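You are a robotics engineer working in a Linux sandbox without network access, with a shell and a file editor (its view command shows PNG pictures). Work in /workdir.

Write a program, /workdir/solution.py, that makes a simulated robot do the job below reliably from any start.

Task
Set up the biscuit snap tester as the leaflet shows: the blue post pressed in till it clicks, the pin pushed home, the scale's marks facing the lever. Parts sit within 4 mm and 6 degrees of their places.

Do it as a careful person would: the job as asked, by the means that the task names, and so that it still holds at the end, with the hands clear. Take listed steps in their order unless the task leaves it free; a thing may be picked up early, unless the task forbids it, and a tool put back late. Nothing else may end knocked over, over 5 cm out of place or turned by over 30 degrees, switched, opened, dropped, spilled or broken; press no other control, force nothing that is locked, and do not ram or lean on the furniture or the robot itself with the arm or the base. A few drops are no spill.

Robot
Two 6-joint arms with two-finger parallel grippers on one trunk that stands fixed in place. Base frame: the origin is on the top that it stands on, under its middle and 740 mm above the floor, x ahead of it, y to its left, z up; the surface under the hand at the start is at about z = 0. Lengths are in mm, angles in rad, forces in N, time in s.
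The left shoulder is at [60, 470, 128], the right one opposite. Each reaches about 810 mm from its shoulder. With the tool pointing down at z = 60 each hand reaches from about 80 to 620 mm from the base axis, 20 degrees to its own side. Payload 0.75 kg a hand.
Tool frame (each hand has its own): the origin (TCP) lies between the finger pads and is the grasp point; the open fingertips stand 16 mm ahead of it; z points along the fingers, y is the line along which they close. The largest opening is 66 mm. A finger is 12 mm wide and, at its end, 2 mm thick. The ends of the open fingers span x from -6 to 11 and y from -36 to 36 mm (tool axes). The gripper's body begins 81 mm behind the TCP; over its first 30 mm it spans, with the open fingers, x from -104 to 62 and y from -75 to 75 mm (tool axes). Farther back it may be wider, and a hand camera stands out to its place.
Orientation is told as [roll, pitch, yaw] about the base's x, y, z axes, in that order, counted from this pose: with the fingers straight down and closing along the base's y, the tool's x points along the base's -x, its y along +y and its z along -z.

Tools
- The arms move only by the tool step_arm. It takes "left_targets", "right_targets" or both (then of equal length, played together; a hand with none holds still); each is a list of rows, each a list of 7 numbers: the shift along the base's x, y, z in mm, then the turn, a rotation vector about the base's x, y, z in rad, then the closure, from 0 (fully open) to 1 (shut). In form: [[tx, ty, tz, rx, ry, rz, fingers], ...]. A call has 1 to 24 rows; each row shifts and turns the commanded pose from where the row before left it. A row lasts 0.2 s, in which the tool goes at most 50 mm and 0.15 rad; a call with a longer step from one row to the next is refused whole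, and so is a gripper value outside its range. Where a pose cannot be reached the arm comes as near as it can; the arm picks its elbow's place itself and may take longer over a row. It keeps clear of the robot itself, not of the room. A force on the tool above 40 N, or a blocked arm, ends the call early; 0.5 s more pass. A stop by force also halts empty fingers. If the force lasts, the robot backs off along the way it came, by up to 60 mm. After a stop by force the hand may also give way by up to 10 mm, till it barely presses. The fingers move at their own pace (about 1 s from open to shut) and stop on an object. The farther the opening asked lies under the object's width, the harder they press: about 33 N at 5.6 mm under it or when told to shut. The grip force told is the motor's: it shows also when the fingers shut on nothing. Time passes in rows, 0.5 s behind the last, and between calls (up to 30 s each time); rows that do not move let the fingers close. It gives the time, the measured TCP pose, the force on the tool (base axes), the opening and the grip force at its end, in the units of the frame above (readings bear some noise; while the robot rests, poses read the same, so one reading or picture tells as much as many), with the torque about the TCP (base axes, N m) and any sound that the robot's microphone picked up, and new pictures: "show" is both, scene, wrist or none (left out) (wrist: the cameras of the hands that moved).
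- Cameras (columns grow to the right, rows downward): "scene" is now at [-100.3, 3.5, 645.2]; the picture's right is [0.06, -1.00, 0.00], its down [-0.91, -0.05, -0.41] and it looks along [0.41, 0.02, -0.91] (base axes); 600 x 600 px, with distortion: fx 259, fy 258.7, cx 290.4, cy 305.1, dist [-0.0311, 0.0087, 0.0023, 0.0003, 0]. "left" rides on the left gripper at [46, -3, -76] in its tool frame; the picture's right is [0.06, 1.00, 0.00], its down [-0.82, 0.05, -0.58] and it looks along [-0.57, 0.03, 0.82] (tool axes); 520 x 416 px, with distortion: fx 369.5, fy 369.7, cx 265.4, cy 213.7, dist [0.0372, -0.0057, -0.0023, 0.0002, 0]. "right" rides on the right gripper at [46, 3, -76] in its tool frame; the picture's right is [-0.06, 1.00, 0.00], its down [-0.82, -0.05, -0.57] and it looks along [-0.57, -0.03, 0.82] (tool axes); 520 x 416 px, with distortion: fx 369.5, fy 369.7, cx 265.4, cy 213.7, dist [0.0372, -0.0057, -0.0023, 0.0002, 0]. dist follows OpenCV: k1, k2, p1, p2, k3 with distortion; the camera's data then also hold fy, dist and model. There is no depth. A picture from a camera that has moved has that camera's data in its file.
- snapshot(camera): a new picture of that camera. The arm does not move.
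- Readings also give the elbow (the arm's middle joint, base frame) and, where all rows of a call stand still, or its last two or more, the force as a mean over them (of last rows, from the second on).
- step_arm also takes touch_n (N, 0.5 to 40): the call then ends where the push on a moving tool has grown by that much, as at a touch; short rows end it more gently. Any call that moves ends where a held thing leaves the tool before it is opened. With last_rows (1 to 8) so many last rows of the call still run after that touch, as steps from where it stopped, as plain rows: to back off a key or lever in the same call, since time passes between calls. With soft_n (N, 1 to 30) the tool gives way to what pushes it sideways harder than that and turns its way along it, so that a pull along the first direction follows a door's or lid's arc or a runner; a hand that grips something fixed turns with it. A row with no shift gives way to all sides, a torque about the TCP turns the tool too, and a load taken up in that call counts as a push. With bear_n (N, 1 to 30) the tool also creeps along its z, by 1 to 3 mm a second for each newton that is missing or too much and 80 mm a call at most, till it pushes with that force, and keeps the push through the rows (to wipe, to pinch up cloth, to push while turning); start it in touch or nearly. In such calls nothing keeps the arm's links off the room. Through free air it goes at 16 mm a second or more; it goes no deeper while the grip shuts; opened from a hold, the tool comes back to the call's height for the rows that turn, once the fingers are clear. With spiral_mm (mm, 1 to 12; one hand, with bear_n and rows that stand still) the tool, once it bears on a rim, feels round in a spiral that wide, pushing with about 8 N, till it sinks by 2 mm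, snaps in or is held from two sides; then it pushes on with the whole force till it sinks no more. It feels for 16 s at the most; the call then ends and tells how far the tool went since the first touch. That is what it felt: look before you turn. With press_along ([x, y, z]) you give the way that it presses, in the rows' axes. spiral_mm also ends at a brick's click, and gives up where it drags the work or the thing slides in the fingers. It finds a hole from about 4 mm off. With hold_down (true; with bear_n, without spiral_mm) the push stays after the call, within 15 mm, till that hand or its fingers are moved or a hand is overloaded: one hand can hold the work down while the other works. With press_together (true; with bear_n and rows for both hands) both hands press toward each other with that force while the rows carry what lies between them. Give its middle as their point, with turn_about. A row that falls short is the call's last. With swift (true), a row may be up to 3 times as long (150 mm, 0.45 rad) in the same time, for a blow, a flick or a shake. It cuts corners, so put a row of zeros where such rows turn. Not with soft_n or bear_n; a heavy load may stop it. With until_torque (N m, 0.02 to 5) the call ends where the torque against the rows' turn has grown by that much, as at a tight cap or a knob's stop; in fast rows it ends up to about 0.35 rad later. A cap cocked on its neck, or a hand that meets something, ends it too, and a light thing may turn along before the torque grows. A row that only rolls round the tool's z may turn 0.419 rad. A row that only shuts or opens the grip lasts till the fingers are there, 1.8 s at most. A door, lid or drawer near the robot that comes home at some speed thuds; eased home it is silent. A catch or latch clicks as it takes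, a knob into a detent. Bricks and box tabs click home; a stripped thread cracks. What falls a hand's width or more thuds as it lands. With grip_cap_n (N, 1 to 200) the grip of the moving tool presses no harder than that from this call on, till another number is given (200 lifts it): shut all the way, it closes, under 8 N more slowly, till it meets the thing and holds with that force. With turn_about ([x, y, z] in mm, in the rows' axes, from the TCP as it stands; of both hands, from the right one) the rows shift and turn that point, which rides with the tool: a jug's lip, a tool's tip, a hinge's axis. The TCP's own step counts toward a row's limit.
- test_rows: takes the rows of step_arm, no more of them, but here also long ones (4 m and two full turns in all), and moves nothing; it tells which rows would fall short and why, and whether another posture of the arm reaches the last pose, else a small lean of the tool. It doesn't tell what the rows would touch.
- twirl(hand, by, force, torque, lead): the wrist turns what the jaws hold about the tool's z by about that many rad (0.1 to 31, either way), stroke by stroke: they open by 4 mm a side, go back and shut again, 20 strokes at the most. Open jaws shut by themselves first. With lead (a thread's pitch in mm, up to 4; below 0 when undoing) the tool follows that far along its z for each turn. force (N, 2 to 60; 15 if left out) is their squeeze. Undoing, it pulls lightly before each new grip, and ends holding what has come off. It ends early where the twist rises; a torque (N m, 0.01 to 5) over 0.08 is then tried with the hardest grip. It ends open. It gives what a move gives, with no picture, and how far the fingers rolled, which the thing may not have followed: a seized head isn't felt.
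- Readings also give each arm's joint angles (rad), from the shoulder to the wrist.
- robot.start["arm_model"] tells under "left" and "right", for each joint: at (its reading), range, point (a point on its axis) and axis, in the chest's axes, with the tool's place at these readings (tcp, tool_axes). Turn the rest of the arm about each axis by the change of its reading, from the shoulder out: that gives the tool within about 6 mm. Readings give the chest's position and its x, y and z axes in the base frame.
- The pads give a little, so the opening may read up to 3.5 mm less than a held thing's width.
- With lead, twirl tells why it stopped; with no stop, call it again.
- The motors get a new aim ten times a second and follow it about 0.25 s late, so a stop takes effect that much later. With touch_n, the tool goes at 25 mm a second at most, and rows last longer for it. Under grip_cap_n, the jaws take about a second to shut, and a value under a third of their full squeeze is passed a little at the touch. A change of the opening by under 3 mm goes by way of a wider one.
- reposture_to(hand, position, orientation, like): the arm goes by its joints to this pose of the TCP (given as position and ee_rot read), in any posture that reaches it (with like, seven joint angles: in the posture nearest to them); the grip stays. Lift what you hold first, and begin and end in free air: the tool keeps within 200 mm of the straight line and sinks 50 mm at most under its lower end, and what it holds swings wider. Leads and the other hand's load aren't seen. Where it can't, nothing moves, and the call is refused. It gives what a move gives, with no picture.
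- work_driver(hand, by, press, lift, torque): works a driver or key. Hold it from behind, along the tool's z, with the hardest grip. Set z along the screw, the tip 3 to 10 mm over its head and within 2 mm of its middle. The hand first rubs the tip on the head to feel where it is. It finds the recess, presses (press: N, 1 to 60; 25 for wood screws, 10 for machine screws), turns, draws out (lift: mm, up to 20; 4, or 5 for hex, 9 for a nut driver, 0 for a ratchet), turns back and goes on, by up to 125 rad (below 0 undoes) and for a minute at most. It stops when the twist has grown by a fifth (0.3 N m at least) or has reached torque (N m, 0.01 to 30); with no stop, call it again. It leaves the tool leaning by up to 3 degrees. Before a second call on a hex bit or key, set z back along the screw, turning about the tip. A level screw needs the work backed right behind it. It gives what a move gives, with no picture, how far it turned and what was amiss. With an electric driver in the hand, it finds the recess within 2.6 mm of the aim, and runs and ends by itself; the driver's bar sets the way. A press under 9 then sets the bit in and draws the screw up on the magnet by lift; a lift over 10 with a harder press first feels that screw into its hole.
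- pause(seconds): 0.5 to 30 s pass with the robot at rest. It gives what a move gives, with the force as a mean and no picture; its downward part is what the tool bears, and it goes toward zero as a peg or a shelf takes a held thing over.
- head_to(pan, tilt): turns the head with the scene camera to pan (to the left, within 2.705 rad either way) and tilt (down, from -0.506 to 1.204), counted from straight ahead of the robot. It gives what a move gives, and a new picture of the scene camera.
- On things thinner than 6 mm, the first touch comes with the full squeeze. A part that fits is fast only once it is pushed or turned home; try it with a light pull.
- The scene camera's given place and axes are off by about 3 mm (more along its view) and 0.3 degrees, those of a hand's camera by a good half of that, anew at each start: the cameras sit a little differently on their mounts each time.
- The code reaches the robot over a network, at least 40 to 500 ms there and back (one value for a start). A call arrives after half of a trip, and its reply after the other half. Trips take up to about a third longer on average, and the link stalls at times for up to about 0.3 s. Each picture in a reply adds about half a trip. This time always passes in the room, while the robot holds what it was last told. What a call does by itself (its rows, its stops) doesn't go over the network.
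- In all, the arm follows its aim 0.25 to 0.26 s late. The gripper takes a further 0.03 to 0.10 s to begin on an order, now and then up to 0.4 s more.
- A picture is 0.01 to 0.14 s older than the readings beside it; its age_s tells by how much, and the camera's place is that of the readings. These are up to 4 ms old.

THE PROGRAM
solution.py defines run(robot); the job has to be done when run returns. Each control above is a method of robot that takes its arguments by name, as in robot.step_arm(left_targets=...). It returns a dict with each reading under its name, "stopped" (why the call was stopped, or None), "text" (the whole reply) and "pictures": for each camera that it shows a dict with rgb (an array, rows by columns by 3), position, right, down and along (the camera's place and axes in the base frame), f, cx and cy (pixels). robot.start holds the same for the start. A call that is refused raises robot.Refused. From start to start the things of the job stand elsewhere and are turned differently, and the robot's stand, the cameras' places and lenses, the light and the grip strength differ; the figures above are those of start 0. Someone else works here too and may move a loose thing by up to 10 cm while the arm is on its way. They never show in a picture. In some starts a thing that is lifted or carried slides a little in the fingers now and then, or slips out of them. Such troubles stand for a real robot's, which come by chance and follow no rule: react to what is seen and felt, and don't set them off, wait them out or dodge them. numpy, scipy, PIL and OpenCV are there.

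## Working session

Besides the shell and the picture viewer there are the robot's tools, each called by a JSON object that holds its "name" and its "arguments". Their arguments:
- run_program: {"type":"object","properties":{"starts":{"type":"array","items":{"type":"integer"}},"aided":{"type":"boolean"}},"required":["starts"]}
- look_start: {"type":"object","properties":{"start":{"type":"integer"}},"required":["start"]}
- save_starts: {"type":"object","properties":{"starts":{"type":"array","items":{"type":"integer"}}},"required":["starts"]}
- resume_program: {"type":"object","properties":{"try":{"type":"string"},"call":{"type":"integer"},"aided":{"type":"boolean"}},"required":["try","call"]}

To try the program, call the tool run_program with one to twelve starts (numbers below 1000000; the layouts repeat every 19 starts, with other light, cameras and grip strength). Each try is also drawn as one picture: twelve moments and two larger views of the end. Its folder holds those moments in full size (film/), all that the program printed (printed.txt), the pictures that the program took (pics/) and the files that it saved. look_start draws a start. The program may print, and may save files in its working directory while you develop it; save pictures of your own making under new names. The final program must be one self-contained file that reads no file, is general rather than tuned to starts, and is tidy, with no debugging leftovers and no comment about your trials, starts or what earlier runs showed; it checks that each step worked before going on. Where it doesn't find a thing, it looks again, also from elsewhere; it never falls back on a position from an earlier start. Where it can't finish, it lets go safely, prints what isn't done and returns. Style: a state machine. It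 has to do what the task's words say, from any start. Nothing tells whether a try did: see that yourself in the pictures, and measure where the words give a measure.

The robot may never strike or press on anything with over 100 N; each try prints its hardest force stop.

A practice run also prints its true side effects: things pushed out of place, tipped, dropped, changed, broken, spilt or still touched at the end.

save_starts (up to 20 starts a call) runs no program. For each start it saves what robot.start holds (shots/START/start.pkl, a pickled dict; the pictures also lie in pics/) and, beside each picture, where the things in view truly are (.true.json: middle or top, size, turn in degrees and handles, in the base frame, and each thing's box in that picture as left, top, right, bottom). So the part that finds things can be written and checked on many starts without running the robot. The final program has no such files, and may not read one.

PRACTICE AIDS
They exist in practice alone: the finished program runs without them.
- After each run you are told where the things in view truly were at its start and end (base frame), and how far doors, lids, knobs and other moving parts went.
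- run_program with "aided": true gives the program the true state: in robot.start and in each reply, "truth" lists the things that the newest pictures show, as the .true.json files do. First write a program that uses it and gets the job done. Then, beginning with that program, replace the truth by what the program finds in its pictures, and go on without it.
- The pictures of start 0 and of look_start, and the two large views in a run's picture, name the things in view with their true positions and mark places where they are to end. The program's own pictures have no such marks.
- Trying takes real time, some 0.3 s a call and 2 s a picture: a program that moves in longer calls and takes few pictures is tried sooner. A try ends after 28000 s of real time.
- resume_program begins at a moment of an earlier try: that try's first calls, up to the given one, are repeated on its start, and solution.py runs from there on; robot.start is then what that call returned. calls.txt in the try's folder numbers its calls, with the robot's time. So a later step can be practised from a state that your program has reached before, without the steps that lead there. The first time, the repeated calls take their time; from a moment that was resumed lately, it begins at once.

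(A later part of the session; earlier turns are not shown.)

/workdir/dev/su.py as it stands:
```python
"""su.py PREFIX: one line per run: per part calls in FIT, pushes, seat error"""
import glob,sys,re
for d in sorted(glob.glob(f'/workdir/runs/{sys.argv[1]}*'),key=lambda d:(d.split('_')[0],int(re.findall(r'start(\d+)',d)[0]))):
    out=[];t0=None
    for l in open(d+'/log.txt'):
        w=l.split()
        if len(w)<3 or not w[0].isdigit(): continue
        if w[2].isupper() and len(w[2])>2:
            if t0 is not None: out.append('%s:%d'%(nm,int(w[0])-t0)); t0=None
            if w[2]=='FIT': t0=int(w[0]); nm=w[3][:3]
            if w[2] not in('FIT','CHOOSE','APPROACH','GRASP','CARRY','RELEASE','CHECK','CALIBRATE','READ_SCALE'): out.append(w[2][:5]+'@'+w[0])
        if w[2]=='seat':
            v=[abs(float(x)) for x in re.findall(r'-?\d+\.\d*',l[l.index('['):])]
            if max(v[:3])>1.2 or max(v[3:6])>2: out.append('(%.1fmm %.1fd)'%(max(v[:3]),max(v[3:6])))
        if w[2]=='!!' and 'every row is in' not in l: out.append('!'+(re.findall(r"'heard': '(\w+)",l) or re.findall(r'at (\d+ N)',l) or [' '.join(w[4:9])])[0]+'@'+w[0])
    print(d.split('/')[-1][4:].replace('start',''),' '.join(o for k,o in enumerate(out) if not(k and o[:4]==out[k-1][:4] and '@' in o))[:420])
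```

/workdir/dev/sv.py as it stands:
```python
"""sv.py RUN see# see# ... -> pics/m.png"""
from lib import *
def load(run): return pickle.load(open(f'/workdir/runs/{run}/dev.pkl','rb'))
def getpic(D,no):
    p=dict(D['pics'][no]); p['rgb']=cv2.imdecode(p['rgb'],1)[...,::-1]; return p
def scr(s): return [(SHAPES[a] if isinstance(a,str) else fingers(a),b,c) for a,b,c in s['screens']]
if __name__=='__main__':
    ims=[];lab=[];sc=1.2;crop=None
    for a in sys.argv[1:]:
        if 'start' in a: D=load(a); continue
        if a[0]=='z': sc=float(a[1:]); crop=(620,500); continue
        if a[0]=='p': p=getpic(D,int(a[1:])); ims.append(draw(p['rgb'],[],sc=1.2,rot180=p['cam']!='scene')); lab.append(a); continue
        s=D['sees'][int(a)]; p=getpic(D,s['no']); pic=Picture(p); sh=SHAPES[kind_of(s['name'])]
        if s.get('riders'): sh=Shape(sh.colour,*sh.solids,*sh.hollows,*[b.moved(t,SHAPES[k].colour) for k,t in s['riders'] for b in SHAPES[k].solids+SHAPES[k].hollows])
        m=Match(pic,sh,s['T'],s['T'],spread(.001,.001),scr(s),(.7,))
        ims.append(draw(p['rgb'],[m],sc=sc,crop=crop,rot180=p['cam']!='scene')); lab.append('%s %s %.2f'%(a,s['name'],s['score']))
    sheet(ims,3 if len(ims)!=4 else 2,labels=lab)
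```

{"name": "run_program", "arguments": {"starts": [48,49,50,53,54,55,56,62,64,68,69,73]}}

```text
start 48: the program ran to its end; ended at 1200 s after 520 calls; force stops 0; side effects: none; picture: runs/021_start48/film.png
truly, at the start (base frame, mm): tester base middle [104.0, 242.0, 10.0], turned -161.0 degrees; guide post middle [369.0, 408.0, 43.0], turned -103.0 degrees; biscuit support middle [526.0, 414.0, 23.0], turned -58.0 degrees; biscuit support middle [383.0, 201.0, 23.0], turned 51.0 degrees; crumb cup middle [438.0, 581.0, 14.0], turned -4.0 degrees; scale plate middle [539.0, 510.0, 50.0], turned 164.0 degrees; finger biscuit middle [315.0, 482.0, 19.0], turned -78.0 degrees; lever arm middle [390.0, -189.0, 37.0], turned -95.0 degrees; pivot pin middle [330.0, -115.0, 34.0], turned -95.0 degrees; weight carrier middle [488.0, -195.0, 30.0], turned -130.0 degrees; large weight middle [212.0, 40.0, 6.0], turned -167.0 degrees; medium weight middle [195.0, -335.0, 6.0], turned -88.0 degrees; small weight middle [98.0, -97.0, 5.0], turned -159.0 degrees; pivot post middle [402.0, 108.0, 44.0], turned -131.0 degrees; biscuit rest middle [315.0, 482.0, 7.0], turned -78.0 degrees; lever holder middle [355.0, -183.0, 20.0], turned -95.0 degrees
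truly, at the end (base frame, mm): tester base middle [104.0, 242.0, 10.0], turned -161.0 degrees; guide post middle [40.0, 220.0, 51.0], turned 19.0 degrees; biscuit support middle [114.0, 213.0, 31.0], turned 19.0 degrees; biscuit support middle [94.0, 271.0, 31.0], turned 19.0 degrees; crumb cup middle [104.0, 242.0, 22.0], turned 19.0 degrees; scale plate middle [7.0, 162.0, 58.0], turned -161.0 degrees; finger biscuit middle [104.0, 242.0, 53.0], turned -161.0 degrees; lever arm middle [115.0, 245.0, 74.0], turned -161.0 degrees; pivot pin middle [211.0, 285.0, 81.0], turned -161.0 degrees; weight carrier middle [-8.0, 203.0, 105.0], turned -108.0 degrees; large weight middle [-8.0, 203.0, 97.0], turned 55.0 degrees; medium weight middle [-9.0, 203.0, 109.0], turned -173.0 degrees; small weight middle [-9.0, 204.0, 120.0], turned -49.0 degrees; pivot post middle [213.0, 279.0, 52.0], turned 19.0 degrees; biscuit rest middle [315.0, 482.0, 7.0], turned -78.0 degrees; lever holder middle [355.0, -183.0, 20.0], turned -95.0 degrees
The tester is set up.
calls 520 pics 107 sim 1199.7 cpu 231 real 2403

start 49: the program ran to its end; ended at 1062 s after 507 calls; force stops 0; side effects: none; picture: runs/021_start49/film.png
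truly, at the start (base frame, mm): tester base middle [250.0, -30.0, 10.0], turned 180.0 degrees; guide post middle [337.0, 297.0, 43.0], turned -121.0 degrees; biscuit support middle [91.0, 97.0, 23.0], turned 3.0 degrees; biscuit support middle [525.0, 444.0, 23.0], turned 149.0 degrees; crumb cup middle [391.0, 467.0, 14.0], turned 12.0 degrees; scale plate middle [203.0, 300.0, 50.0], turned -80.0 degrees; finger biscuit middle [248.0, 424.0, 19.0], turned -91.0 degrees; lever arm middle [456.0, -324.0, 37.0], turned -92.0 degrees; pivot pin middle [393.0, -253.0, 34.0], turned -92.0 degrees; weight carrier middle [227.0, -228.0, 30.0], turned -8.0 degrees; large weight middle [51.0, -148.0, 6.0], turned 110.0 degrees; medium weight middle [325.0, -175.0, 6.0], turned 150.0 degrees; small weight middle [247.0, 116.0, 5.0], turned -126.0 degrees; pivot post middle [328.0, 196.0, 44.0], turned 11.0 degrees; biscuit rest middle [248.0, 424.0, 7.0], turned -91.0 degrees; leaflet middle [587.0, 90.0, 133.0], turned -98.0 degrees
truly, at the end (base frame, mm): tester base middle [250.0, -30.0, 10.0], turned 180.0 degrees; guide post middle [182.0, -30.0, 51.0], turned 0.0 degrees; biscuit support middle [250.0, 1.0, 31.0], turned 0.0 degrees; biscuit support middle [250.0, -61.0, 31.0], turned -180.0 degrees; crumb cup middle [250.0, -30.0, 22.0], turned 0.0 degrees; scale plate middle [131.0, -74.0, 58.0], turned 180.0 degrees; finger biscuit middle [250.0, -31.0, 53.0], turned 0.0 degrees; lever arm middle [262.0, -30.0, 74.0], turned 180.0 degrees; pivot pin middle [365.0, -25.0, 81.0], turned 180.0 degrees; weight carrier middle [132.0, -29.0, 105.0], turned 25.0 degrees; large weight middle [132.0, -29.0, 97.0], turned -154.0 degrees; medium weight middle [132.0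, -28.0, 109.0], turned -168.0 degrees; small weight middle [132.0, -29.0, 120.0], turned -111.0 degrees; pivot post middle [365.0, -31.0, 52.0], turned 180.0 degrees; biscuit rest middle [248.0, 424.0, 7.0], turned -91.0 degrees; lever holder middle [421.0, -319.0, 20.0], turned -92.0 degrees
The tester is set up.
calls 507 pics 99 sim 1062.4 cpu 195 real 2159

start 50: the program ran to its end; ended at 1006 s after 457 calls; force stops 0; side effects: none; picture: runs/021_start50/film.png
truly, at the start (base frame, mm): tester base middle [178.0, -11.0, 10.0], turned 93.0 degrees; guide post middle [375.0, 320.0, 43.0], turned -112.0 degrees; biscuit support middle [348.0, 261.0, 23.0], turned 119.0 degrees; biscuit support middle [206.0, 249.0, 23.0], turned -8.0 degrees; crumb cup middle [99.0, 304.0, 14.0], turned -173.0 degrees; scale plate middle [400.0, 500.0, 50.0], turned 123.0 degrees; finger biscuit middle [351.0, 386.0, 19.0], turned -89.0 degrees; lever arm middle [306.0, -353.0, 37.0], turned -80.0 degrees; pivot pin middle [230.0, -296.0, 34.0], turned -80.0 degrees; weight carrier middle [196.0, -385.0, 28.0], turned 51.0 degrees; large weight middle [319.0, 2.0, 6.0], turned 145.0 degrees; medium weight middle [292.0, -127.0, 6.0], turned -101.0 degrees; small weight middle [353.0, -121.0, 5.0], turned -136.0 degrees; pivot post middle [215.0, 331.0, 44.0], turned 45.0 degrees; leaflet middle [570.0, -42.0, 133.0], turned -87.0 degrees; biscuit rest middle [351.0, 386.0, 7.0], turned -89.0 degrees
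truly, at the end (base frame, mm): tester base middle [178.0, -11.0, 10.0], turned 93.0 degrees; guide post middle [175.0, 56.0, 51.0], turned 92.0 degrees; biscuit support middle [147.0, -13.0, 31.0], turned 93.0 degrees; biscuit support middle [209.0, -10.0, 31.0], turned 93.0 degrees; crumb cup middle [178.0, -12.0, 22.0], turned -88.0 degrees; scale plate middle [129.0, 105.0, 58.0], turned 93.0 degrees; finger biscuit middle [178.0, -12.0, 53.0], turned -88.0 degrees; lever arm middle [178.0, -24.0, 74.0], turned 93.0 degrees; pivot pin middle [188.0, -126.0, 81.0], turned 92.0 degrees; weight carrier middle [172.0, 106.0, 105.0], turned 31.0 degrees; large weight middle [173.0, 106.0, 97.0], turned -44.0 degrees; medium weight middle [172.0, 105.0, 109.0], turned 148.0 degrees; small weight middle [172.0, 106.0, 120.0], turned -5.0 degrees; pivot post middle [183.0, -126.0, 52.0], turned 93.0 degrees; lever holder middle [271.0, -356.0, 20.0], turned -80.0 degrees; biscuit rest middle [351.0, 386.0, 7.0], turned -89.0 degrees
The tester is set up.
calls 457 pics 90 sim 1005.6 cpu 176 real 2044

start 53: the program ran to its end; ended at 1159 s after 499 calls; force stops 0; side effects: none; picture: runs/021_start53/film.png
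truly, at the start (base frame, mm): tester base middle [285.0, -48.0, 10.0], turned -91.0 degrees; guide post middle [323.0, 221.0, 43.0], turned -125.0 degrees; biscuit support middle [224.0, 172.0, 23.0], turned -124.0 degrees; biscuit support middle [208.0, 388.0, 23.0], turned 76.0 degrees; crumb cup middle [431.0, 212.0, 14.0], turned 58.0 degrees; scale plate middle [485.0, 363.0, 50.0], turned -148.0 degrees; finger biscuit middle [307.0, 357.0, 19.0], turned -100.0 degrees; lever arm middle [446.0, -383.0, 37.0], turned -99.0 degrees; pivot pin middle [392.0, -304.0, 34.0], turned -99.0 degrees; weight carrier middle [200.0, -466.0, 30.0], turned -44.0 degrees; large weight middle [129.0, -91.0, 6.0], turned 82.0 degrees; medium weight middle [404.0, -24.0, 6.0], turned -86.0 degrees; small weight middle [169.0, -194.0, 5.0], turned -143.0 degrees; pivot post middle [199.0, 453.0, 44.0], turned 9.0 degrees; biscuit rest middle [307.0, 357.0, 7.0], turned -100.0 degrees; leaflet middle [597.0, -15.0, 133.0], turned -91.0 degrees
truly, at the end (base frame, mm): tester base middle [285.0, -48.0, 10.0], turned -91.0 degrees; guide post middle [284.0, -116.0, 51.0], turned 89.0 degrees; biscuit support middle [254.0, -47.0, 31.0], turned -91.0 degrees; biscuit support middle [317.0, -48.0, 31.0], turned -91.0 degrees; crumb cup middle [285.0, -48.0, 22.0], turned 89.0 degrees; scale plate middle [327.0, -167.0, 58.0], turned -91.0 degrees; finger biscuit middle [285.0, -47.0, 53.0], turned -91.0 degrees; lever arm middle [286.0, -36.0, 74.0], turned -91.0 degrees; pivot pin middle [282.0, 67.0, 81.0], turned -91.0 degrees; weight carrier middle [283.0, -166.0, 105.0], turned -117.0 degrees; large weight middle [283.0, -165.0, 97.0], turned -118.0 degrees; medium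 weight middle [284.0, -166.0, 109.0], turned -27.0 degrees; small weight middle [284.0, -166.0, 120.0], turned -32.0 degrees; pivot post middle [288.0, 67.0, 52.0], turned -91.0 degrees; biscuit rest middle [307.0, 357.0, 7.0], turned -100.0 degrees; lever holder middle [412.0, -374.0, 20.0], turned -99.0 degrees
The tester is set up.
calls 499 pics 100 sim 1159.2 cpu 205 real 2146

start 54: the program ran to its end; ended at 1198 s after 506 calls; force stops 0; side effects: none; picture: runs/021_start54/film.png
truly, at the start (base frame, mm): tester base middle [264.0, 38.0, 10.0], turned -93.0 degrees; guide post middle [224.0, 252.0, 43.0], turned -63.0 degrees; biscuit support middle [417.0, 107.0, 23.0], turned 60.0 degrees; biscuit support middle [226.0, 355.0, 23.0], turned -150.0 degrees; crumb cup middle [42.0, 286.0, 14.0], turned 110.0 degrees; scale plate middle [362.0, 219.0, 50.0], turned 106.0 degrees; finger biscuit middle [436.0, 330.0, 19.0], turned -72.0 degrees; lever arm middle [423.0, -346.0, 37.0], turned -107.0 degrees; pivot pin middle [380.0, -261.0, 34.0], turned -107.0 degrees; weight carrier middle [326.0, -443.0, 28.0], turned 9.0 degrees; large weight middle [415.0, -95.0, 6.0], turned 171.0 degrees; medium weight middle [79.0, -202.0, 6.0], turned 4.0 degrees; small weight middle [233.0, -155.0, 5.0], turned 98.0 degrees; pivot post middle [414.0, 4.0, 44.0], turned 50.0 degrees; lever holder middle [391.0, -332.0, 20.0], turned -107.0 degrees; biscuit rest middle [436.0, 330.0, 7.0], turned -72.0 degrees
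truly, at the end (base frame, mm): tester base middle [264.0, 38.0, 10.0], turned -93.0 degrees; guide post middle [261.0, -30.0, 51.0], turned -93.0 degrees; biscuit support middle [234.0, 40.0, 30.0], turned -93.0 degrees; crumb cup middle [265.0, 38.0, 22.0], turned 87.0 degrees; scale plate middle [303.0, -82.0, 58.0], turned -93.0 degrees; finger biscuit middle [265.0, 39.0, 53.0], turned -93.0 degrees; lever arm middle [265.0, 50.0, 74.0], turned -93.0 degrees; pivot pin middle [263.0, 153.0, 81.0], turned -92.0 degrees; weight carrier middle [259.0, -80.0, 105.0], turned -74.0 degrees; large weight middle [259.0, -80.0, 97.0], turned 85.0 degrees; medium weight middle [259.0, -80.0, 109.0], turned -47.0 degrees; small weight middle [258.0, -80.0, 120.0], turned -107.0 degrees; pivot post middle [270.0, 153.0, 52.0], turned -92.0 degrees; lever holder middle [391.0, -332.0, 20.0], turned -107.0 degrees; biscuit rest middle [436.0, 330.0, 7.0], turned -72.0 degrees
The tester is set up.
calls 506 pics 104 sim 1197.9 cpu 246 real 2339

start 55: the program ran to its end; ended at 1006 s after 435 calls; force stops 0; side effects: none; picture: runs/021_start55/film.png
truly, at the start (base frame, mm): tester base middle [220.0, 136.0, 10.0], turned -98.0 degrees; guide post middle [373.0, 383.0, 43.0], turned -61.0 degrees; biscuit support middle [206.0, 485.0, 23.0], turned 146.0 degrees; biscuit support middle [374.0, 160.0, 23.0], turned -141.0 degrees; crumb cup middle [577.0, 453.0, 14.0], turned 63.0 degrees; scale plate middle [41.0, 318.0, 50.0], turned -62.0 degrees; finger biscuit middle [404.0, 462.0, 19.0], turned -65.0 degrees; lever arm middle [356.0, -179.0, 37.0], turned -89.0 degrees; pivot pin middle [288.0, -112.0, 34.0], turned -89.0 degrees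; weight carrier middle [203.0, -389.0, 30.0], turned 28.0 degrees; large weight middle [398.0, 20.0, 6.0], turned -70.0 degrees; medium weight middle [163.0, -303.0, 6.0], turned -5.0 degrees; small weight middle [204.0, -127.0, 5.0], turned -48.0 degrees; pivot post middle [251.0, 385.0, 44.0], turned 167.0 degrees; lever holder middle [320.0, -176.0, 20.0], turned -89.0 degrees; leaflet middle [592.0, 158.0, 133.0], turned -89.0 degrees
truly, at the end (base frame, mm): tester base middle [220.0, 136.0, 10.0], turned -98.0 degrees; guide post middle [211.0, 68.0, 51.0], turned 82.0 degrees; biscuit support middle [251.0, 132.0, 31.0], turned -97.0 degrees; biscuit support middle [189.0, 140.0, 31.0], turned -98.0 degrees; crumb cup middle [220.0, 136.0, 22.0], turned -98.0 degrees; scale plate middle [248.0, 13.0, 58.0], turned -98.0 degrees; finger biscuit middle [220.0, 136.0, 53.0], turned -98.0 degrees; lever arm middle [222.0, 147.0, 74.0], turned -98.0 degrees; pivot pin middle [230.0, 250.0, 81.0], turned -98.0 degrees; weight carrier middle [204.0, 18.0, 105.0], turned -100.0 degrees; large weight middle [204.0, 18.0, 97.0], turned 6.0 degrees; medium weight middle [204.0, 18.0, 109.0], turned 89.0 degrees; small weight middle [204.0, 17.0, 120.0], turned 58.0 degrees; pivot post middle [236.0, 250.0, 52.0], turned 82.0 degrees; biscuit rest middle [404.0, 462.0, 7.0], turned -65.0 degrees; lever holder middle [320.0, -176.0, 20.0], turned -89.0 degrees
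The tester is set up.
calls 435 pics 88 sim 1005.7 cpu 191 real 1941

start 56: the program ran to its end; ended at 993 s after 424 calls; force stops 0; side effects: none; picture: runs/021_start56/film.png
truly, at the start (base frame, mm): tester base middle [277.0, 16.0, 10.0], turned -85.0 degrees; guide post middle [389.0, 331.0, 43.0], turned -114.0 degrees; biscuit support middle [482.0, 272.0, 23.0], turned 43.0 degrees; biscuit support middle [120.0, 71.0, 23.0], turned -74.0 degrees; crumb cup middle [161.0, 235.0, 14.0], turned 124.0 degrees; scale plate middle [434.0, 59.0, 50.0], turned -73.0 degrees; finger biscuit middle [365.0, 405.0, 19.0], turned -92.0 degrees; lever arm middle [418.0, -357.0, 37.0], turned -87.0 degrees; pivot pin middle [348.0, -293.0, 34.0], turned -87.0 degrees; weight carrier middle [308.0, -204.0, 30.0], turned 106.0 degrees; large weight middle [405.0, -124.0, 6.0], turned 61.0 degrees; medium weight middle [213.0, -232.0, 6.0], turned -70.0 degrees; small weight middle [423.0, -5.0, 5.0], turned -12.0 degrees; pivot post middle [480.0, 370.0, 44.0], turned -161.0 degrees; leaflet middle [589.0, -91.0, 133.0], turned -96.0 degrees; lever holder middle [383.0, -356.0, 20.0], turned -87.0 degrees
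truly, at the end (base frame, mm): tester base middle [277.0, 17.0, 10.0], turned -86.0 degrees; guide post middle [282.0, -51.0, 51.0], turned -86.0 degrees; biscuit support middle [246.0, 15.0, 31.0], turned 94.0 degrees; crumb cup middle [278.0, 16.0, 22.0], turned 94.0 degrees; scale plate middle [330.0, -97.0, 58.0], turned -86.0 degrees; finger biscuit middle [276.0, 17.0, 53.0], turned -85.0 degrees; lever arm middle [276.0, 29.0, 74.0], turned -86.0 degrees; pivot pin middle [262.0, 131.0, 81.0], turned -86.0 degrees; weight carrier middle [284.0, -101.0, 105.0], turned 86.0 degrees; large weight middle [284.0, -101.0, 97.0], turned 20.0 degrees; medium weight middle [284.0, -101.0, 109.0], turned -76.0 degrees; small weight middle [284.0, -101.0, 120.0], turned -113.0 degrees; pivot post middle [269.0, 131.0, 52.0], turned -86.0 degrees; biscuit rest middle [365.0, 405.0, 7.0], turned -92.0 degrees; lever holder middle [383.0, -356.0, 20.0], turned -87.0 degrees
The tester is set up.
calls 424 pics 87 sim 993.1 cpu 185 real 1937

start 62: the program ran to its end; ended at 1006 s after 480 calls; force stops 0; side effects: none; picture: runs/021_start62/film.png
truly, at the start (base frame, mm): tester base middle [256.0, -76.0, 10.0], turned 86.0 degrees; guide post middle [285.0, 291.0, 43.0], turned -73.0 degrees; biscuit support middle [262.0, 146.0, 23.0], turned 31.0 degrees; biscuit support middle [560.0, 203.0, 23.0], turned 16.0 degrees; crumb cup middle [419.0, 139.0, 14.0], turned -44.0 degrees; scale plate middle [592.0, 264.0, 50.0], turned 19.0 degrees; finger biscuit middle [309.0, 390.0, 19.0], turned -93.0 degrees; lever arm middle [347.0, -451.0, 37.0], turned -94.0 degrees; pivot pin middle [286.0, -379.0, 34.0], turned -94.0 degrees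; weight carrier middle [232.0, -555.0, 28.0], turned -141.0 degrees; large weight middle [375.0, -183.0, 6.0], turned -87.0 degrees; medium weight middle [194.0, -465.0, 6.0], turned 175.0 degrees; small weight middle [403.0, -13.0, 5.0], turned 118.0 degrees; pivot post middle [236.0, 209.0, 44.0], turned 12.0 degrees; biscuit rest middle [309.0, 390.0, 7.0], turned -93.0 degrees; leaflet middle [602.0, -68.0, 133.0], turned -90.0 degrees
truly, at the end (base frame, mm): tester base middle [256.0, -76.0, 10.0], turned 86.0 degrees; guide post middle [261.0, -8.0, 51.0], turned 86.0 degrees; biscuit support middle [225.0, -74.0, 31.0], turned 86.0 degrees; crumb cup middle [257.0, -76.0, 22.0], turned -94.0 degrees; scale plate middle [220.0, 44.0, 58.0], turned 86.0 degrees; finger biscuit middle [257.0, -76.0, 53.0], turned -93.0 degrees; lever arm middle [255.0, -88.0, 74.0], turned 87.0 degrees; pivot pin middle [255.0, -192.0, 81.0], turned 86.0 degrees; weight carrier middle [263.0, 41.0, 105.0], turned 91.0 degrees; large weight middle [262.0, 41.0, 97.0], turned 14.0 degrees; medium weight middle [263.0, 41.0, 109.0], turned 38.0 degrees; small weight middle [262.0, 42.0, 120.0], turned -151.0 degrees; pivot post middle [249.0, -191.0, 52.0], turned -93.0 degrees; lever holder middle [313.0, -446.0, 20.0], turned -94.0 degrees; biscuit rest middle [309.0, 390.0, 7.0], turned -93.0 degrees
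The tester is set up.
calls 480 pics 92 sim 1006.4 cpu 179 real 1976

start 64: the program ran to its end; ended at 1431 s after 582 calls; force stops 0; side effects: none; picture: runs/021_start64/film.png
truly, at the start (base frame, mm): tester base middle [287.0, 62.0, 10.0], turned 87.0 degrees; guide post middle [139.0, 182.0, 8.0], turned -124.0 degrees; biscuit support middle [392.0, 282.0, 23.0], turned -85.0 degrees; biscuit support middle [82.0, 247.0, 23.0], turned 161.0 degrees; crumb cup middle [331.0, 421.0, 14.0], turned -15.0 degrees; scale plate middle [429.0, 350.0, 50.0], turned -130.0 degrees; finger biscuit middle [266.0, 339.0, 19.0], turned -91.0 degrees; lever arm middle [309.0, -415.0, 37.0], turned -96.0 degrees; pivot pin middle [252.0, -340.0, 34.0], turned -96.0 degrees; weight carrier middle [76.0, -177.0, 30.0], turned -19.0 degrees; large weight middle [106.0, -329.0, 6.0], turned -160.0 degrees; medium weight middle [332.0, -207.0, 6.0], turned 144.0 degrees; small weight middle [403.0, -144.0, 5.0], turned 35.0 degrees; pivot post middle [210.0, 213.0, 13.0], turned 51.0 degrees; leaflet middle [552.0, -83.0, 133.0], turned -86.0 degrees; biscuit rest middle [266.0, 339.0, 7.0], turned -91.0 degrees
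truly, at the end (base frame, mm): tester base middle [287.0, 62.0, 10.0], turned 87.0 degrees; guide post middle [290.0, 130.0, 51.0], turned 87.0 degrees; biscuit support middle [256.0, 64.0, 30.0], turned -93.0 degrees; biscuit support middle [317.0, 60.0, 31.0], turned 87.0 degrees; crumb cup middle [287.0, 62.0, 22.0], turned -93.0 degrees; scale plate middle [249.0, 182.0, 58.0], turned 87.0 degrees; finger biscuit middle [286.0, 63.0, 53.0], turned 87.0 degrees; lever arm middle [285.0, 50.0, 74.0], turned 87.0 degrees; pivot pin middle [286.0, -53.0, 81.0], turned 87.0 degrees; weight carrier middle [292.0, 180.0, 105.0], turned -96.0 degrees; large weight middle [291.0, 180.0, 97.0], turned -84.0 degrees; medium weight middle [292.0, 180.0, 109.0], turned 25.0 degrees; small weight middle [292.0, 180.0, 120.0], turned 32.0 degrees; pivot post middle [280.0, -53.0, 52.0], turned 87.0 degrees; lever holder middle [275.0, -408.0, 20.0], turned -96.0 degrees; biscuit rest middle [266.0, 339.0, 7.0], turned -91.0 degrees
The tester is set up.
calls 582 pics 115 sim 1431.0 cpu 247 real 2621

start 68: the program ran to its end; ended at 593 s after 242 calls; force stops 0; side effects: none; picture: runs/021_start68/film.png
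truly, at the start (base frame, mm): tester base middle [250.0, -30.0, 10.0], turned 180.0 degrees; guide post middle [337.0, 297.0, 43.0], turned -121.0 degrees; biscuit support middle [91.0, 97.0, 23.0], turned 3.0 degrees; biscuit support middle [525.0, 444.0, 23.0], turned 149.0 degrees; crumb cup middle [391.0, 467.0, 14.0], turned 12.0 degrees; scale plate middle [203.0, 300.0, 50.0], turned -80.0 degrees; finger biscuit middle [248.0, 424.0, 19.0], turned -91.0 degrees; lever arm middle [456.0, -324.0, 37.0], turned -92.0 degrees; pivot pin middle [393.0, -253.0, 34.0], turned -92.0 degrees; weight carrier middle [227.0, -228.0, 30.0], turned -8.0 degrees; large weight middle [51.0, -148.0, 6.0], turned 110.0 degrees; medium weight middle [325.0, -175.0, 6.0], turned 150.0 degrees; small weight middle [247.0, 116.0, 5.0], turned -126.0 degrees; pivot post middle [328.0, 196.0, 44.0], turned 11.0 degrees; biscuit rest middle [248.0, 424.0, 7.0], turned -91.0 degrees; leaflet middle [587.0, 90.0, 133.0], turned -98.0 degrees
truly, at the end (base frame, mm): tester base middle [250.0, -30.0, 10.0], turned 180.0 degrees; guide post middle [182.0, -30.0, 51.0], turned 0.0 degrees; biscuit support middle [250.0, 1.0, 31.0], turned 0.0 degrees; biscuit support middle [250.0, -61.0, 31.0], turned 180.0 degrees; crumb cup middle [250.0, -30.0, 22.0], turned 0.0 degrees; scale plate middle [203.0, 300.0, 50.0], turned -80.0 degrees; finger biscuit middle [250.0, -31.0, 54.0], turned 0.0 degrees; lever arm middle [419.0, -336.0, 27.0], turned -100.0 degrees; pivot pin middle [389.0, -253.0, 34.0], turned -92.0 degrees; weight carrier middle [227.0, -228.0, 30.0], turned -8.0 degrees; large weight middle [51.0, -148.0, 6.0], turned 110.0 degrees; medium weight middle [325.0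, -175.0, 6.0], turned 150.0 degrees; small weight middle [247.0, 116.0, 5.0], turned -126.0 degrees; pivot post middle [365.0, -31.0, 52.0], turned -180.0 degrees; biscuit rest middle [248.0, 424.0, 7.0], turned -91.0 degrees; lever holder middle [421.0, -319.0, 20.0], turned -92.0 degrees
Not done: lever, pin, scale, carrier, large, medium, small
calls 242 pics 66 sim 592.8 cpu 167 real 1254

start 69: the program ran to its end; ended at 1219 s after 536 calls; force stops 0; side effects: none; picture: runs/021_start69/film.png
truly, at the start (base frame, mm): tester base middle [178.0, -11.0, 10.0], turned 93.0 degrees; guide post middle [375.0, 320.0, 43.0], turned -112.0 degrees; biscuit support middle [348.0, 261.0, 23.0], turned 119.0 degrees; biscuit support middle [206.0, 249.0, 23.0], turned -8.0 degrees; crumb cup middle [99.0, 304.0, 14.0], turned -173.0 degrees; scale plate middle [400.0, 500.0, 50.0], turned 123.0 degrees; finger biscuit middle [351.0, 386.0, 19.0], turned -89.0 degrees; lever arm middle [306.0, -353.0, 37.0], turned -80.0 degrees; pivot pin middle [230.0, -296.0, 34.0], turned -80.0 degrees; weight carrier middle [196.0, -385.0, 28.0], turned 51.0 degrees; large weight middle [319.0, 2.0, 6.0], turned 145.0 degrees; medium weight middle [292.0, -127.0, 6.0], turned -101.0 degrees; small weight middle [353.0, -121.0, 5.0], turned -136.0 degrees; pivot post middle [215.0, 331.0, 44.0], turned 45.0 degrees; biscuit rest middle [351.0, 386.0, 7.0], turned -89.0 degrees; leaflet middle [570.0, -42.0, 133.0], turned -87.0 degrees
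truly, at the end (base frame, mm): tester base middle [178.0, -11.0, 10.0], turned 93.0 degrees; guide post middle [175.0, 57.0, 51.0], turned 93.0 degrees; biscuit support middle [147.0, -13.0, 31.0], turned 92.0 degrees; biscuit support middle [209.0, -10.0, 31.0], turned 93.0 degrees; crumb cup middle [178.0, -12.0, 22.0], turned -88.0 degrees; scale plate middle [129.0, 105.0, 58.0], turned 93.0 degrees; finger biscuit middle [177.0, -11.0, 53.0], turned -87.0 degrees; lever arm middle [178.0, -23.0, 74.0], turned 93.0 degrees; pivot pin middle [189.0, -126.0, 81.0], turned 92.0 degrees; weight carrier middle [171.0, 106.0, 105.0], turned 18.0 degrees; large weight middle [172.0, 106.0, 97.0], turned 7.0 degrees; medium weight middle [171.0, 106.0, 109.0], turned 175.0 degrees; small weight middle [171.0, 106.0, 120.0], turned 155.0 degrees; pivot post middle [183.0, -126.0, 52.0], turned 92.0 degrees; lever holder middle [271.0, -356.0, 20.0], turned -80.0 degrees; biscuit rest middle [351.0, 386.0, 7.0], turned -89.0 degrees
The tester is set up.
calls 536 pics 106 sim 1219.1 cpu 218 real 2326

start 73: the program ran to its end; ended at 1174 s after 528 calls; force stops 0; side effects: none; picture: runs/021_start73/film.png
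truly, at the start (base frame, mm): tester base middle [264.0, 38.0, 10.0], turned -93.0 degrees; guide post middle [224.0, 252.0, 43.0], turned -63.0 degrees; biscuit support middle [417.0, 107.0, 23.0], turned 60.0 degrees; biscuit support middle [226.0, 355.0, 23.0], turned -150.0 degrees; crumb cup middle [42.0, 286.0, 14.0], turned 110.0 degrees; scale plate middle [362.0, 219.0, 50.0], turned 106.0 degrees; finger biscuit middle [436.0, 330.0, 19.0], turned -72.0 degrees; lever arm middle [423.0, -346.0, 37.0], turned -107.0 degrees; pivot pin middle [380.0, -261.0, 34.0], turned -107.0 degrees; weight carrier middle [326.0, -443.0, 28.0], turned 9.0 degrees; large weight middle [415.0, -95.0, 6.0], turned 171.0 degrees; medium weight middle [79.0, -202.0, 6.0], turned 4.0 degrees; small weight middle [233.0, -155.0, 5.0], turned 98.0 degrees; pivot post middle [414.0, 4.0, 44.0], turned 50.0 degrees; biscuit rest middle [436.0, 330.0, 7.0], turned -72.0 degrees; leaflet middle [596.0, 34.0, 133.0], turned -87.0 degrees
truly, at the end (base frame, mm): tester base middle [264.0, 38.0, 10.0], turned -93.0 degrees; guide post middle [261.0, -30.0, 51.0], turned -93.0 degrees; biscuit support middle [233.0, 39.0, 31.0], turned -93.0 degrees; crumb cup middle [264.0, 38.0, 22.0], turned 87.0 degrees; scale plate middle [303.0, -82.0, 58.0], turned -93.0 degrees; finger biscuit middle [266.0, 37.0, 53.0], turned 87.0 degrees; lever arm middle [264.0, 50.0, 74.0], turned -93.0 degrees; pivot pin middle [263.0, 153.0, 81.0], turned -92.0 degrees; weight carrier middle [257.0, -80.0, 105.0], turned -89.0 degrees; large weight middle [257.0, -80.0, 97.0], turned 98.0 degrees; medium weight middle [257.0, -80.0, 109.0], turned 55.0 degrees; small weight middle [257.0, -80.0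, 120.0], turned -55.0 degrees; pivot post middle [270.0, 153.0, 52.0], turned -93.0 degrees; lever holder middle [391.0, -332.0, 20.0], turned -107.0 degrees; biscuit rest middle [436.0, 330.0, 7.0], turned -72.0 degrees
The tester is set up.
calls 528 pics 108 sim 1174.0 cpu 241 real 2429
```

```bash
cd /workdir; rm -rf runs/021*/pics
python3 dev/su.py 021; dev/lp 021_start68 180 242 | cut -c1-170 | head -120
```

```text
48 SURVE@0 SEEK@7 cup:9 sup:10 sup:9 gui:10 !snap@165 piv:10 bis:4 SET_D@208 lev:16 pin:18 (1.5mm 0.4d) sca:9 SET_D@335 car:10 lar:19 SET_D@432 med:14 !None {'left hand would fall@484 sma:13 FINIS@516
49 SURVE@0 cup:10 sup:12 sup:10 gui:9 !snap@152 piv:11 bis:10 lev:14 SET_D@243 !stopped in row 9 (left@268 RECOV@268 SEEK@271 pin:17 sca:13 car:11 lar:40 med:16 SEEK@475 sma:11 (0.8mm 3.3d) FINIS@503
50 SURVE@0 cup:10 sup:9 sup:11 gui:10 !snap@144 piv:11 bis:9 lev:15 pin:20 sca:10 SET_D@304 car:10 lar:19 (0.8mm 3.6d) med:14 sma:15 FINIS@453
53 SURVE@0 cup:9 sup:10 sup:9 !stopped in row 1 (left@113 RECOV@113 SEEK@116 SET_D@132 gui:9 !snap@201 piv:11 bis:7 lev:14 pin:17 SET_D@313 sca:8 !None {'right hand would fall@351 car:10 lar:22 med:22 sma:12 FINIS@495
54 SURVE@0 SEEK@7 cup:10 sup:11 sup:11 gui:14 !snap@196 piv:9 bis:9 lev:11 pin:38 sca:8 car:11 lar:19 med:20 sma:25 FINIS@501
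55 SURVE@0 cup:10 !None {'left hand would fall@41 sup:9 (0.5mm 2.8d) sup:11 gui:12 !snap@147 piv:9 bis:5 lev:15 pin:17 sca:10 car:9 lar:30 med:16 sma:11 FINIS@431
56 SURVE@0 cup:9 sup:9 sup:11 gui:11 !snap@138 piv:9 bis:5 lev:15 pin:35 (1.4mm 0.5d) sca:10 car:10 lar:20 med:12 sma:12 FINIS@420
62 SURVE@0 cup:11 sup:10 sup:9 gui:15 SET_D@141 !snap@179 piv:10 bis:10 lev:15 pin:19 (1.3mm 0.8d) sca:9 car:8 lar:19 !None {'right hand would fall@393 med:24 sma:17 FINIS@476
64 SURVE@0 cup:8 sup:10 sup:11 SET_D@103 gui:9 SET_D@148 !snap@209 piv:10 bis:4 lev:18 (1.3mm 0.6d) pin:17 (1.6mm 0.6d) pin:3 sca:9 car:10 SET_D@409 lar:20 SET_D@476 med:15 SET_D@534 sma:13 FINIS@578
68 SURVE@0 cup:9 sup:14 sup:10 gui:10 !snap@155 piv:9 bis:7 !stopped in row 9 (right@208 RECOV@208 SEEK@211 SURVE@214 SEEK@219 SURVE@221 SEEK@226 SURVE@228 SEEK@233 SURVE@235 FINIS@240
69 SURVE@0 cup:10 !stopped in row 9 (left@50 RECOV@50 SEEK@53 SET_D@67 sup:12 sup:9 gui:11 !snap@205 piv:10 bis:4 lev:15 pin:20 sca:10 SET_D@353 car:10 lar:19 med:22 !stopped in row 1 (right@490 RECOV@490 SEEK@493 sma:16 FINIS@532
73 SURVE@0 SEEK@7 cup:30 sup:8 sup:11 gui:12 !snap@210 piv:9 bis:8 lev:14 pin:22 sca:10 car:12 lar:45 (0.6mm 2.1d) med:19 SEEK@487 sma:16 FINIS@524
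180 trim 2 c 1.0 [0 1.1 5 .5 .1 .2] -> [.4 .9 .3 0 -.1 0]
183 trim 3 c 1.0 [.4 .9 6.3 0 -.1 0] -> [-.1 .2 1 .3 .2 0]
183 RELEASE biscuit left
185 open 43.0 43.4
187 CHECK biscuit left
188 #169 p44 base+++ .83 s1 l1419 [-.3 -.2 .1 .1 .3 0]
188 #170 p44 support 1 .83 s0 l294 [-.1 -.1 -.1 0 0 .1]
188 #171 p44 support 2 .84 s0 l265 [.1 -.2 -.2 0 -.1 .1]
188 #172 p44 guide .88 s0 l333 [.2 -.2 0 0 .1 -.2]
188 #173 p44 base .86 s1 l497 [-.3 .2 .1 0 .1 0]
188 #174 p44 biscuit .97 s1 l526 [-.5 .8 -.4 .1 0 -.1]
188 seat [-.4 .7 -.3 .2 0 -.1]
188 CHOOSE biscuit left
190 CALIBRATE lever right
192 #175 p45 base++++++ .88 s2 l3125 [-10.7 -.7 -3 .6 4.6 1.6]
192 #176 p45 cup .93 s0 l389 [0 .1 .2 .1 .2 .2]
192 #177 p45 pivot .88 s0 l478 [0 0 0 -.1 0 0]
192 #178 p45 guide .89 s1 l391 [-.4 -.3 -.5 -.1 .1 0]
192 #179 p45 support 1 .74 s1 l174 [.5 -.1 .1 -.1 -.2 -.1]
192 #180 p45 support 2 .80 s0 l172 [.2 -.1 .1 0 -.2 0]
192 #181 p45 biscuit .92 s0 l386 [0 .1 -.1 -.4 .1 -.1]
194 #183 p46 base++++++ .84 s1 l3152 [.1 -2 2.3 -.2 .2 .1]
194 #184 p46 cup .51 s0 l173 [.2 .2 -.4 0 0 .1]
194 #185 p46 pivot .85 s0 l530 [-.1 -.1 .4 -.1 .2 -.2]
194 #186 p46 guide .82 s1 l719 [-.8 .4 -.4 .1 -.1 .1]
194 #187 p46 support 1 .00 s0 l0 [0 0 0 0 0 0]
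194 #188 p46 support 2 .93 s1 l159 [.3 -.1 -.3 -.1 .1 0]
194 #189 p46 biscuit .91 s2 l375 [.7 -.2 .5 .3 -.1 -.1]
194 cal [-2 0 0 4.7 1.4 .1] [4.6 1.4 2.1]
194 CHOOSE lever right
194 plan lever right w 12 lean 5 cost .0 [459.9 -307.9 48.6] spot None
194 APPROACH lever right
196 #191 p47 holder++ .88 s3 l1644 [3.5 -1.7 1.7 .3 -.9 -.1]
196 #192 p47 lever .95 s1 l873 [.8 0 -.8 .5 -.5 0]
196 #193 p47 pin .00 s0 l0 [0 0 0 0 0 0]
196 #194 p47 holder .81 s1 l768 [.3 -.2 0 .2 -.3 0]
196 #195 p47 lever .95 s1 l877 [.8 0 -.3 .2 -.1 0]
196 #196 p47 pin .00 s0 l0 [0 0 0 0 0 0]
199 #197 p48 holder++ .83 s2 l1730 [.7 0 1.3 .3 -.4 0]
199 #198 p48 lever .93 s2 l836 [-.8 0 -.9 -.2 .4 .1]
199 #199 p48 pin .82 s1 l151 [-1 -.7 .5 -.2 0 -.5]
199 #200 p48 holder .79 s3 l686 [1.4 .1 .1 0 .1 0]
199 #201 p48 lever .93 s1 l833 [-1.2 0 -.3 0 .2 0]
199 #202 p48 pin .81 s0 l151 [-.3 0 0 -.1 0 -.4]
199 plan lever right w 12 lean 5 cost .0 [458.7 -309 47.7] spot None
199 GRASP lever right
202 trim 1 c 1.0 [-.3 -.1 -5.4 0 .1 -.2] -> [.2 1.3 -.2 .1 -.1 -.2]
204 #203 p49 lever .93 s1 l832 [1.4 0 .4 -.1 -.4 0]
205 trim 1 c 1.0 [.3 .2 -6.1 .1 .1 -.3] -> [-.2 -.6 -.5 .7 -.3 -.1]
206 shut 11.3 32.9
207 CARRY lever right
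208 !! step_arm stopped in row 9 (right hand): the held thing left the tool; the commanded pose is now the measured one {'stopped in row 9 (right hand)': 'the held thing 
208 RECOVER lever right
210 open 10.0 9.9
211 SEEK lever right
214 search p50 lever False .55 up 1.00
214 SURVEY lever right
217 search p51 lever False .52 up 1.00
218 search p52 lever False .52 up 1.00
219 search p53 lever True .60 [414.8 -373.3 20.2] up 1.00
219 CHOOSE lever right
219 SEEK lever right
221 search p54 lever False .00 up 1.00
221 SURVEY lever right
224 search p55 lever False .53 up 1.00
225 search p56 lever False .52 up 1.00
226 search p57 lever True .58 [416.3 -373.4 20.2] up 1.00
226 CHOOSE lever right
226 SEEK lever right
228 search p58 lever False .00 up 1.00
228 SURVEY lever right
231 search p59 lever False .55 up 1.00
232 search p60 lever False .50 up 1.00
233 search p61 lever True .59 [415.6 -371.6 20.2] up 1.00
233 CHOOSE lever right
233 SEEK lever right
235 search p62 lever False .00 up 1.00
235 SURVEY lever right
238 search p63 lever False .54 up 1.00
239 search p64 lever False .52 up 1.00
240 search p65 lever True .57 [416.7 -376.1 20.3] up 1.00
240 CHOOSE lever right
240 FINISH lever right
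241 open 76.0 66.0
242 open 75.8 65.8
```

```bash
cd /workdir/dev && python3 sv.py 021_start68 p49 p50 p53 p54; cat ../src/75_search.py; grep -n "!!" ../runs/021_start68/log.txt | cut -c1-500
```

```text
class Search:
    """A picture laid flat on the table, in which things are sought by their colour and their outline."""

    CELL = 3.0
    TABLE = np.stack(np.meshgrid(np.arange(-75, 700, CELL), np.arange(-620, 620, CELL), [0], indexing="ij"), -1)[:, :, 0]

    def __init__(self, sight):
        self.sight, self.world, self.picture = sight, sight.world, sight.picture
        self.eye, self.masks = self.world.pose(sight.camera), {}
        self.coarse = self.picture if sight.camera == "scene" else self.picture.halved()
        local = carry(inv(self.eye), self.TABLE)
        self.pixels = self.picture.project(local)
        self.shown = self.picture.within(self.pixels) & (local[..., 2] > 20)
        for screen, place, _ in sight.fixed:
            self.shown &= ~self.shadow(screen, self.eye @ place, 12)
        self.light = light = sample(self.picture.rgb, self.pixels).mean(-1)
        usual = np.median(light[self.shown]) if self.shown.any() else 0
        table = cv2.medianBlur(np.where(self.shown, light, usual).clip(0, 255).astype(np.uint8), 91)
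        self.bright = ramp((light + 10) / (np.minimum(table, 1.6 * usual) + 10), 1.15, 1.5)

    def shadow(self, shape, T, grow=0):
        """The cells of the table that a shape hides."""
        mask, eye = np.zeros(self.TABLE.shape[:2], np.uint8), self.eye[:3, 3]
        for block in shape.solids:
            points = carry(T, [rim[0] for rim in block.rims(8)])
            flat = eye + (points - eye) / np.maximum(1 - points[:, 2:] / eye[2], 0.08)
            cells = (flat - self.TABLE[0, 0])[:, 1::-1] / self.CELL
            cv2.fillConvexPoly(mask, cv2.convexHull(np.round(8 * cells).astype(np.int32)), 1, shift=3)
        return cv2.dilate(mask, cv2.getStructuringElement(cv2.MORPH_ELLIPSE, (2 * int(grow / self.CELL) + 1,) * 2)) > 0

    def hidden(self, name):
        if name not in self.masks:
            self.masks[name] = self.shadow(SHAPES[kind_of(name)], self.world.pose(name), 7)
        return self.masks[name]

    def evidence(self, colour, clear):
        """How much each clear cell looks like a thing of this colour. The dark carrier shows by its round rim."""
        if colour in Picture.HUES:
            return sample(self.picture.colour(colour), self.pixels) * clear
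        if colour != "dark":
            return sample(self.picture.colour("white"), self.pixels) * self.bright * clear
        gx, gy = np.gradient(cv2.GaussianBlur(np.log(self.light + 25), (0, 0), 0.7))
        field = (gx + 1j * gy) ** 2 / (gx ** 2 + gy ** 2 + 0.02 ** 2) * clear
        x, y = np.mgrid[-12:13, -12:13] * self.CELL
        ring = np.exp(2j * np.arctan2(y, x) - ((np.hypot(x, y) - 26) / 6) ** 2)
        votes = cv2.filter2D(field.real, -1, ring.real) + cv2.filter2D(field.imag, -1, ring.imag)
        return cv2.dilate(ramp(votes / np.abs(ring).sum(), 0.03, 0.4), np.ones((7, 7)))

    def blobs(self, evidence, size, most=7):
        """The places on the table with the most evidence for a thing of this radius."""
        blur = min(0.35 * size, 40) / self.CELL
        peaks = cv2.GaussianBlur(evidence.astype(np.float32), (0, 0), blur, borderType=cv2.BORDER_CONSTANT)
        if size < 100:
            peaks *= peaks == cv2.dilate(peaks, np.ones((5, 5)))
        for _ in range(most):
            cell = np.unravel_index(peaks.argmax(), peaks.shape)
            if peaks[cell] < 0.08:
                return
            yield self.TABLE[cell]
            peaks[norm(self.TABLE - self.TABLE[cell]) < min(0.7 * size, 100)] = 0

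    def guesses(self, kind, shape, blob, rest):
        """The likeliest poses (camera frame) at which a thing that rests in this way would hide that place."""
        back, eye, found = inv(self.eye), self.eye[:3, 3], []
        pitch = np.clip(5 * norm(blob - eye) / (shape.radius * self.coarse.focal[0]) / DEG, 4, 18)
        height = carry(rest, shape.middle)[2]
        height += self.world.floor(blob + (eye - blob) * (height + 10) / eye[2]) if kind in KINDS else 0
        for T in headings(kind, rest, pitch):
            if kind == "leaflet" and T[0, 1] < 0.7:
                continue
            T = back @ pose(blob + (eye - blob) * height / eye[2] - carry(T, shape.middle)) @ T
            outline = Outline(self.coarse, shape, T, self.sight.fixed, 200)
            if len(outline.pixels) >= 12:
                shift, score = outline.best_shift(back[:3, :2].T, 0.55 * shape.radius)
                found.append((score, pose(shift) @ T))
        return [T for score, T in sorted(found, key=lambda guess: -guess[0])[:4] if score > 0.3]

    def filled(self, shape, T, evidence, clear):
        """How well the evidence fills a shape's shadow and keeps out of its surroundings."""
        inside, around = self.shadow(shape, T) & clear, self.shadow(shape, T, 6 + 0.15 * shape.radius) & clear
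        return 2 * evidence[inside].sum() / (inside.sum() + evidence[around].sum() + 1e-6)

    def find(self, name):
        """Whether a thing shows anywhere in the picture. If so, it is believed there."""
        world, sight, kind = self.world, self.sight, kind_of(name)
        shape, clear, dull = world.laden(name, world.riders(name)), self.shown.copy(), kind in ("carrier", "lever", "leaflet")
        for other in world.things([name]):
            if other not in World.FLOORS or kind not in KINDS or shape.colour in ("white", "metal", SHAPES[other].colour):
                clear &= ~self.hidden(other)
        evidence = self.evidence(shape.colour, clear)
        if kind == "scale":
            evidence = np.maximum(evidence, self.evidence("red", clear))
        axes = np.kron(np.eye(2), self.eye[:3, :3].T)
        cov, best = axes @ spread((6, 6, 1.5), (0.5, 0.5, 8)) @ axes.T, (0.0, None, None)
        if world.parent[name] and world.known(world.parent[name]):
            found = sight.find(name, (), spread(3, 3))
            best = (found.merit + 0.05) * (found.length > 60 and found.merit > 0.6), found, None
        for blob in self.blobs(evidence, shape.radius):
            for fallen, rest in enumerate(RESTS[kind]):
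                for T in self.guesses(kind, shape, blob, rest):
                    found = Match(self.picture, shape, T, T, cov, sight.screens([name], shape, T))
                    merit = found.merit - bool(fallen) * min(0.02 + 12 / (found.length + 1), 0.12)
                    merit -= 0.3 * ramp(found.share, 0.65, 0.25)
                    if not dull:
                        merit -= 0.6 * max(0.9 - self.filled(shape, self.eye @ found.T, evidence, clear), 0)
                    if merit > best[0]:
                        best = merit, found, T
                    if merit < max(best[0], 0.6) - 0.25:
                        break
            if best[0] > (0.7 if shape.radius > 100 else 0.8):
                break
        self.merit, found, T = best
        if self.merit < (0.68 if kind == "carrier" else 0.56):
            return False
        if T is None:
            world.missing.discard(name)
            world.loosen(name, spread(2, 2))
        else:
            world.stand(name, self.eye @ T, 10, 15)
        sight.trust(name, found)
        world.loosen(name, spread((2, 2, 0), (0, 0, 80 / shape.radius)))
        self.masks.pop(name, None)
        return True

253: 155   368   !! step_arm None {'heard': 'snap'} []
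267: 162   379   !! test_rows None {'every row is in reach': ''} []
277: 165   385   !! test_rows None {'every row is in reach': ''} []
355: 208   486   !! step_arm stopped in row 9 (right hand): the held thing left the tool; the commanded pose is now the measured one {'stopped in row 9 (right hand)': 'the held thing left the tool; the commanded pose is now the measured one'} []
```

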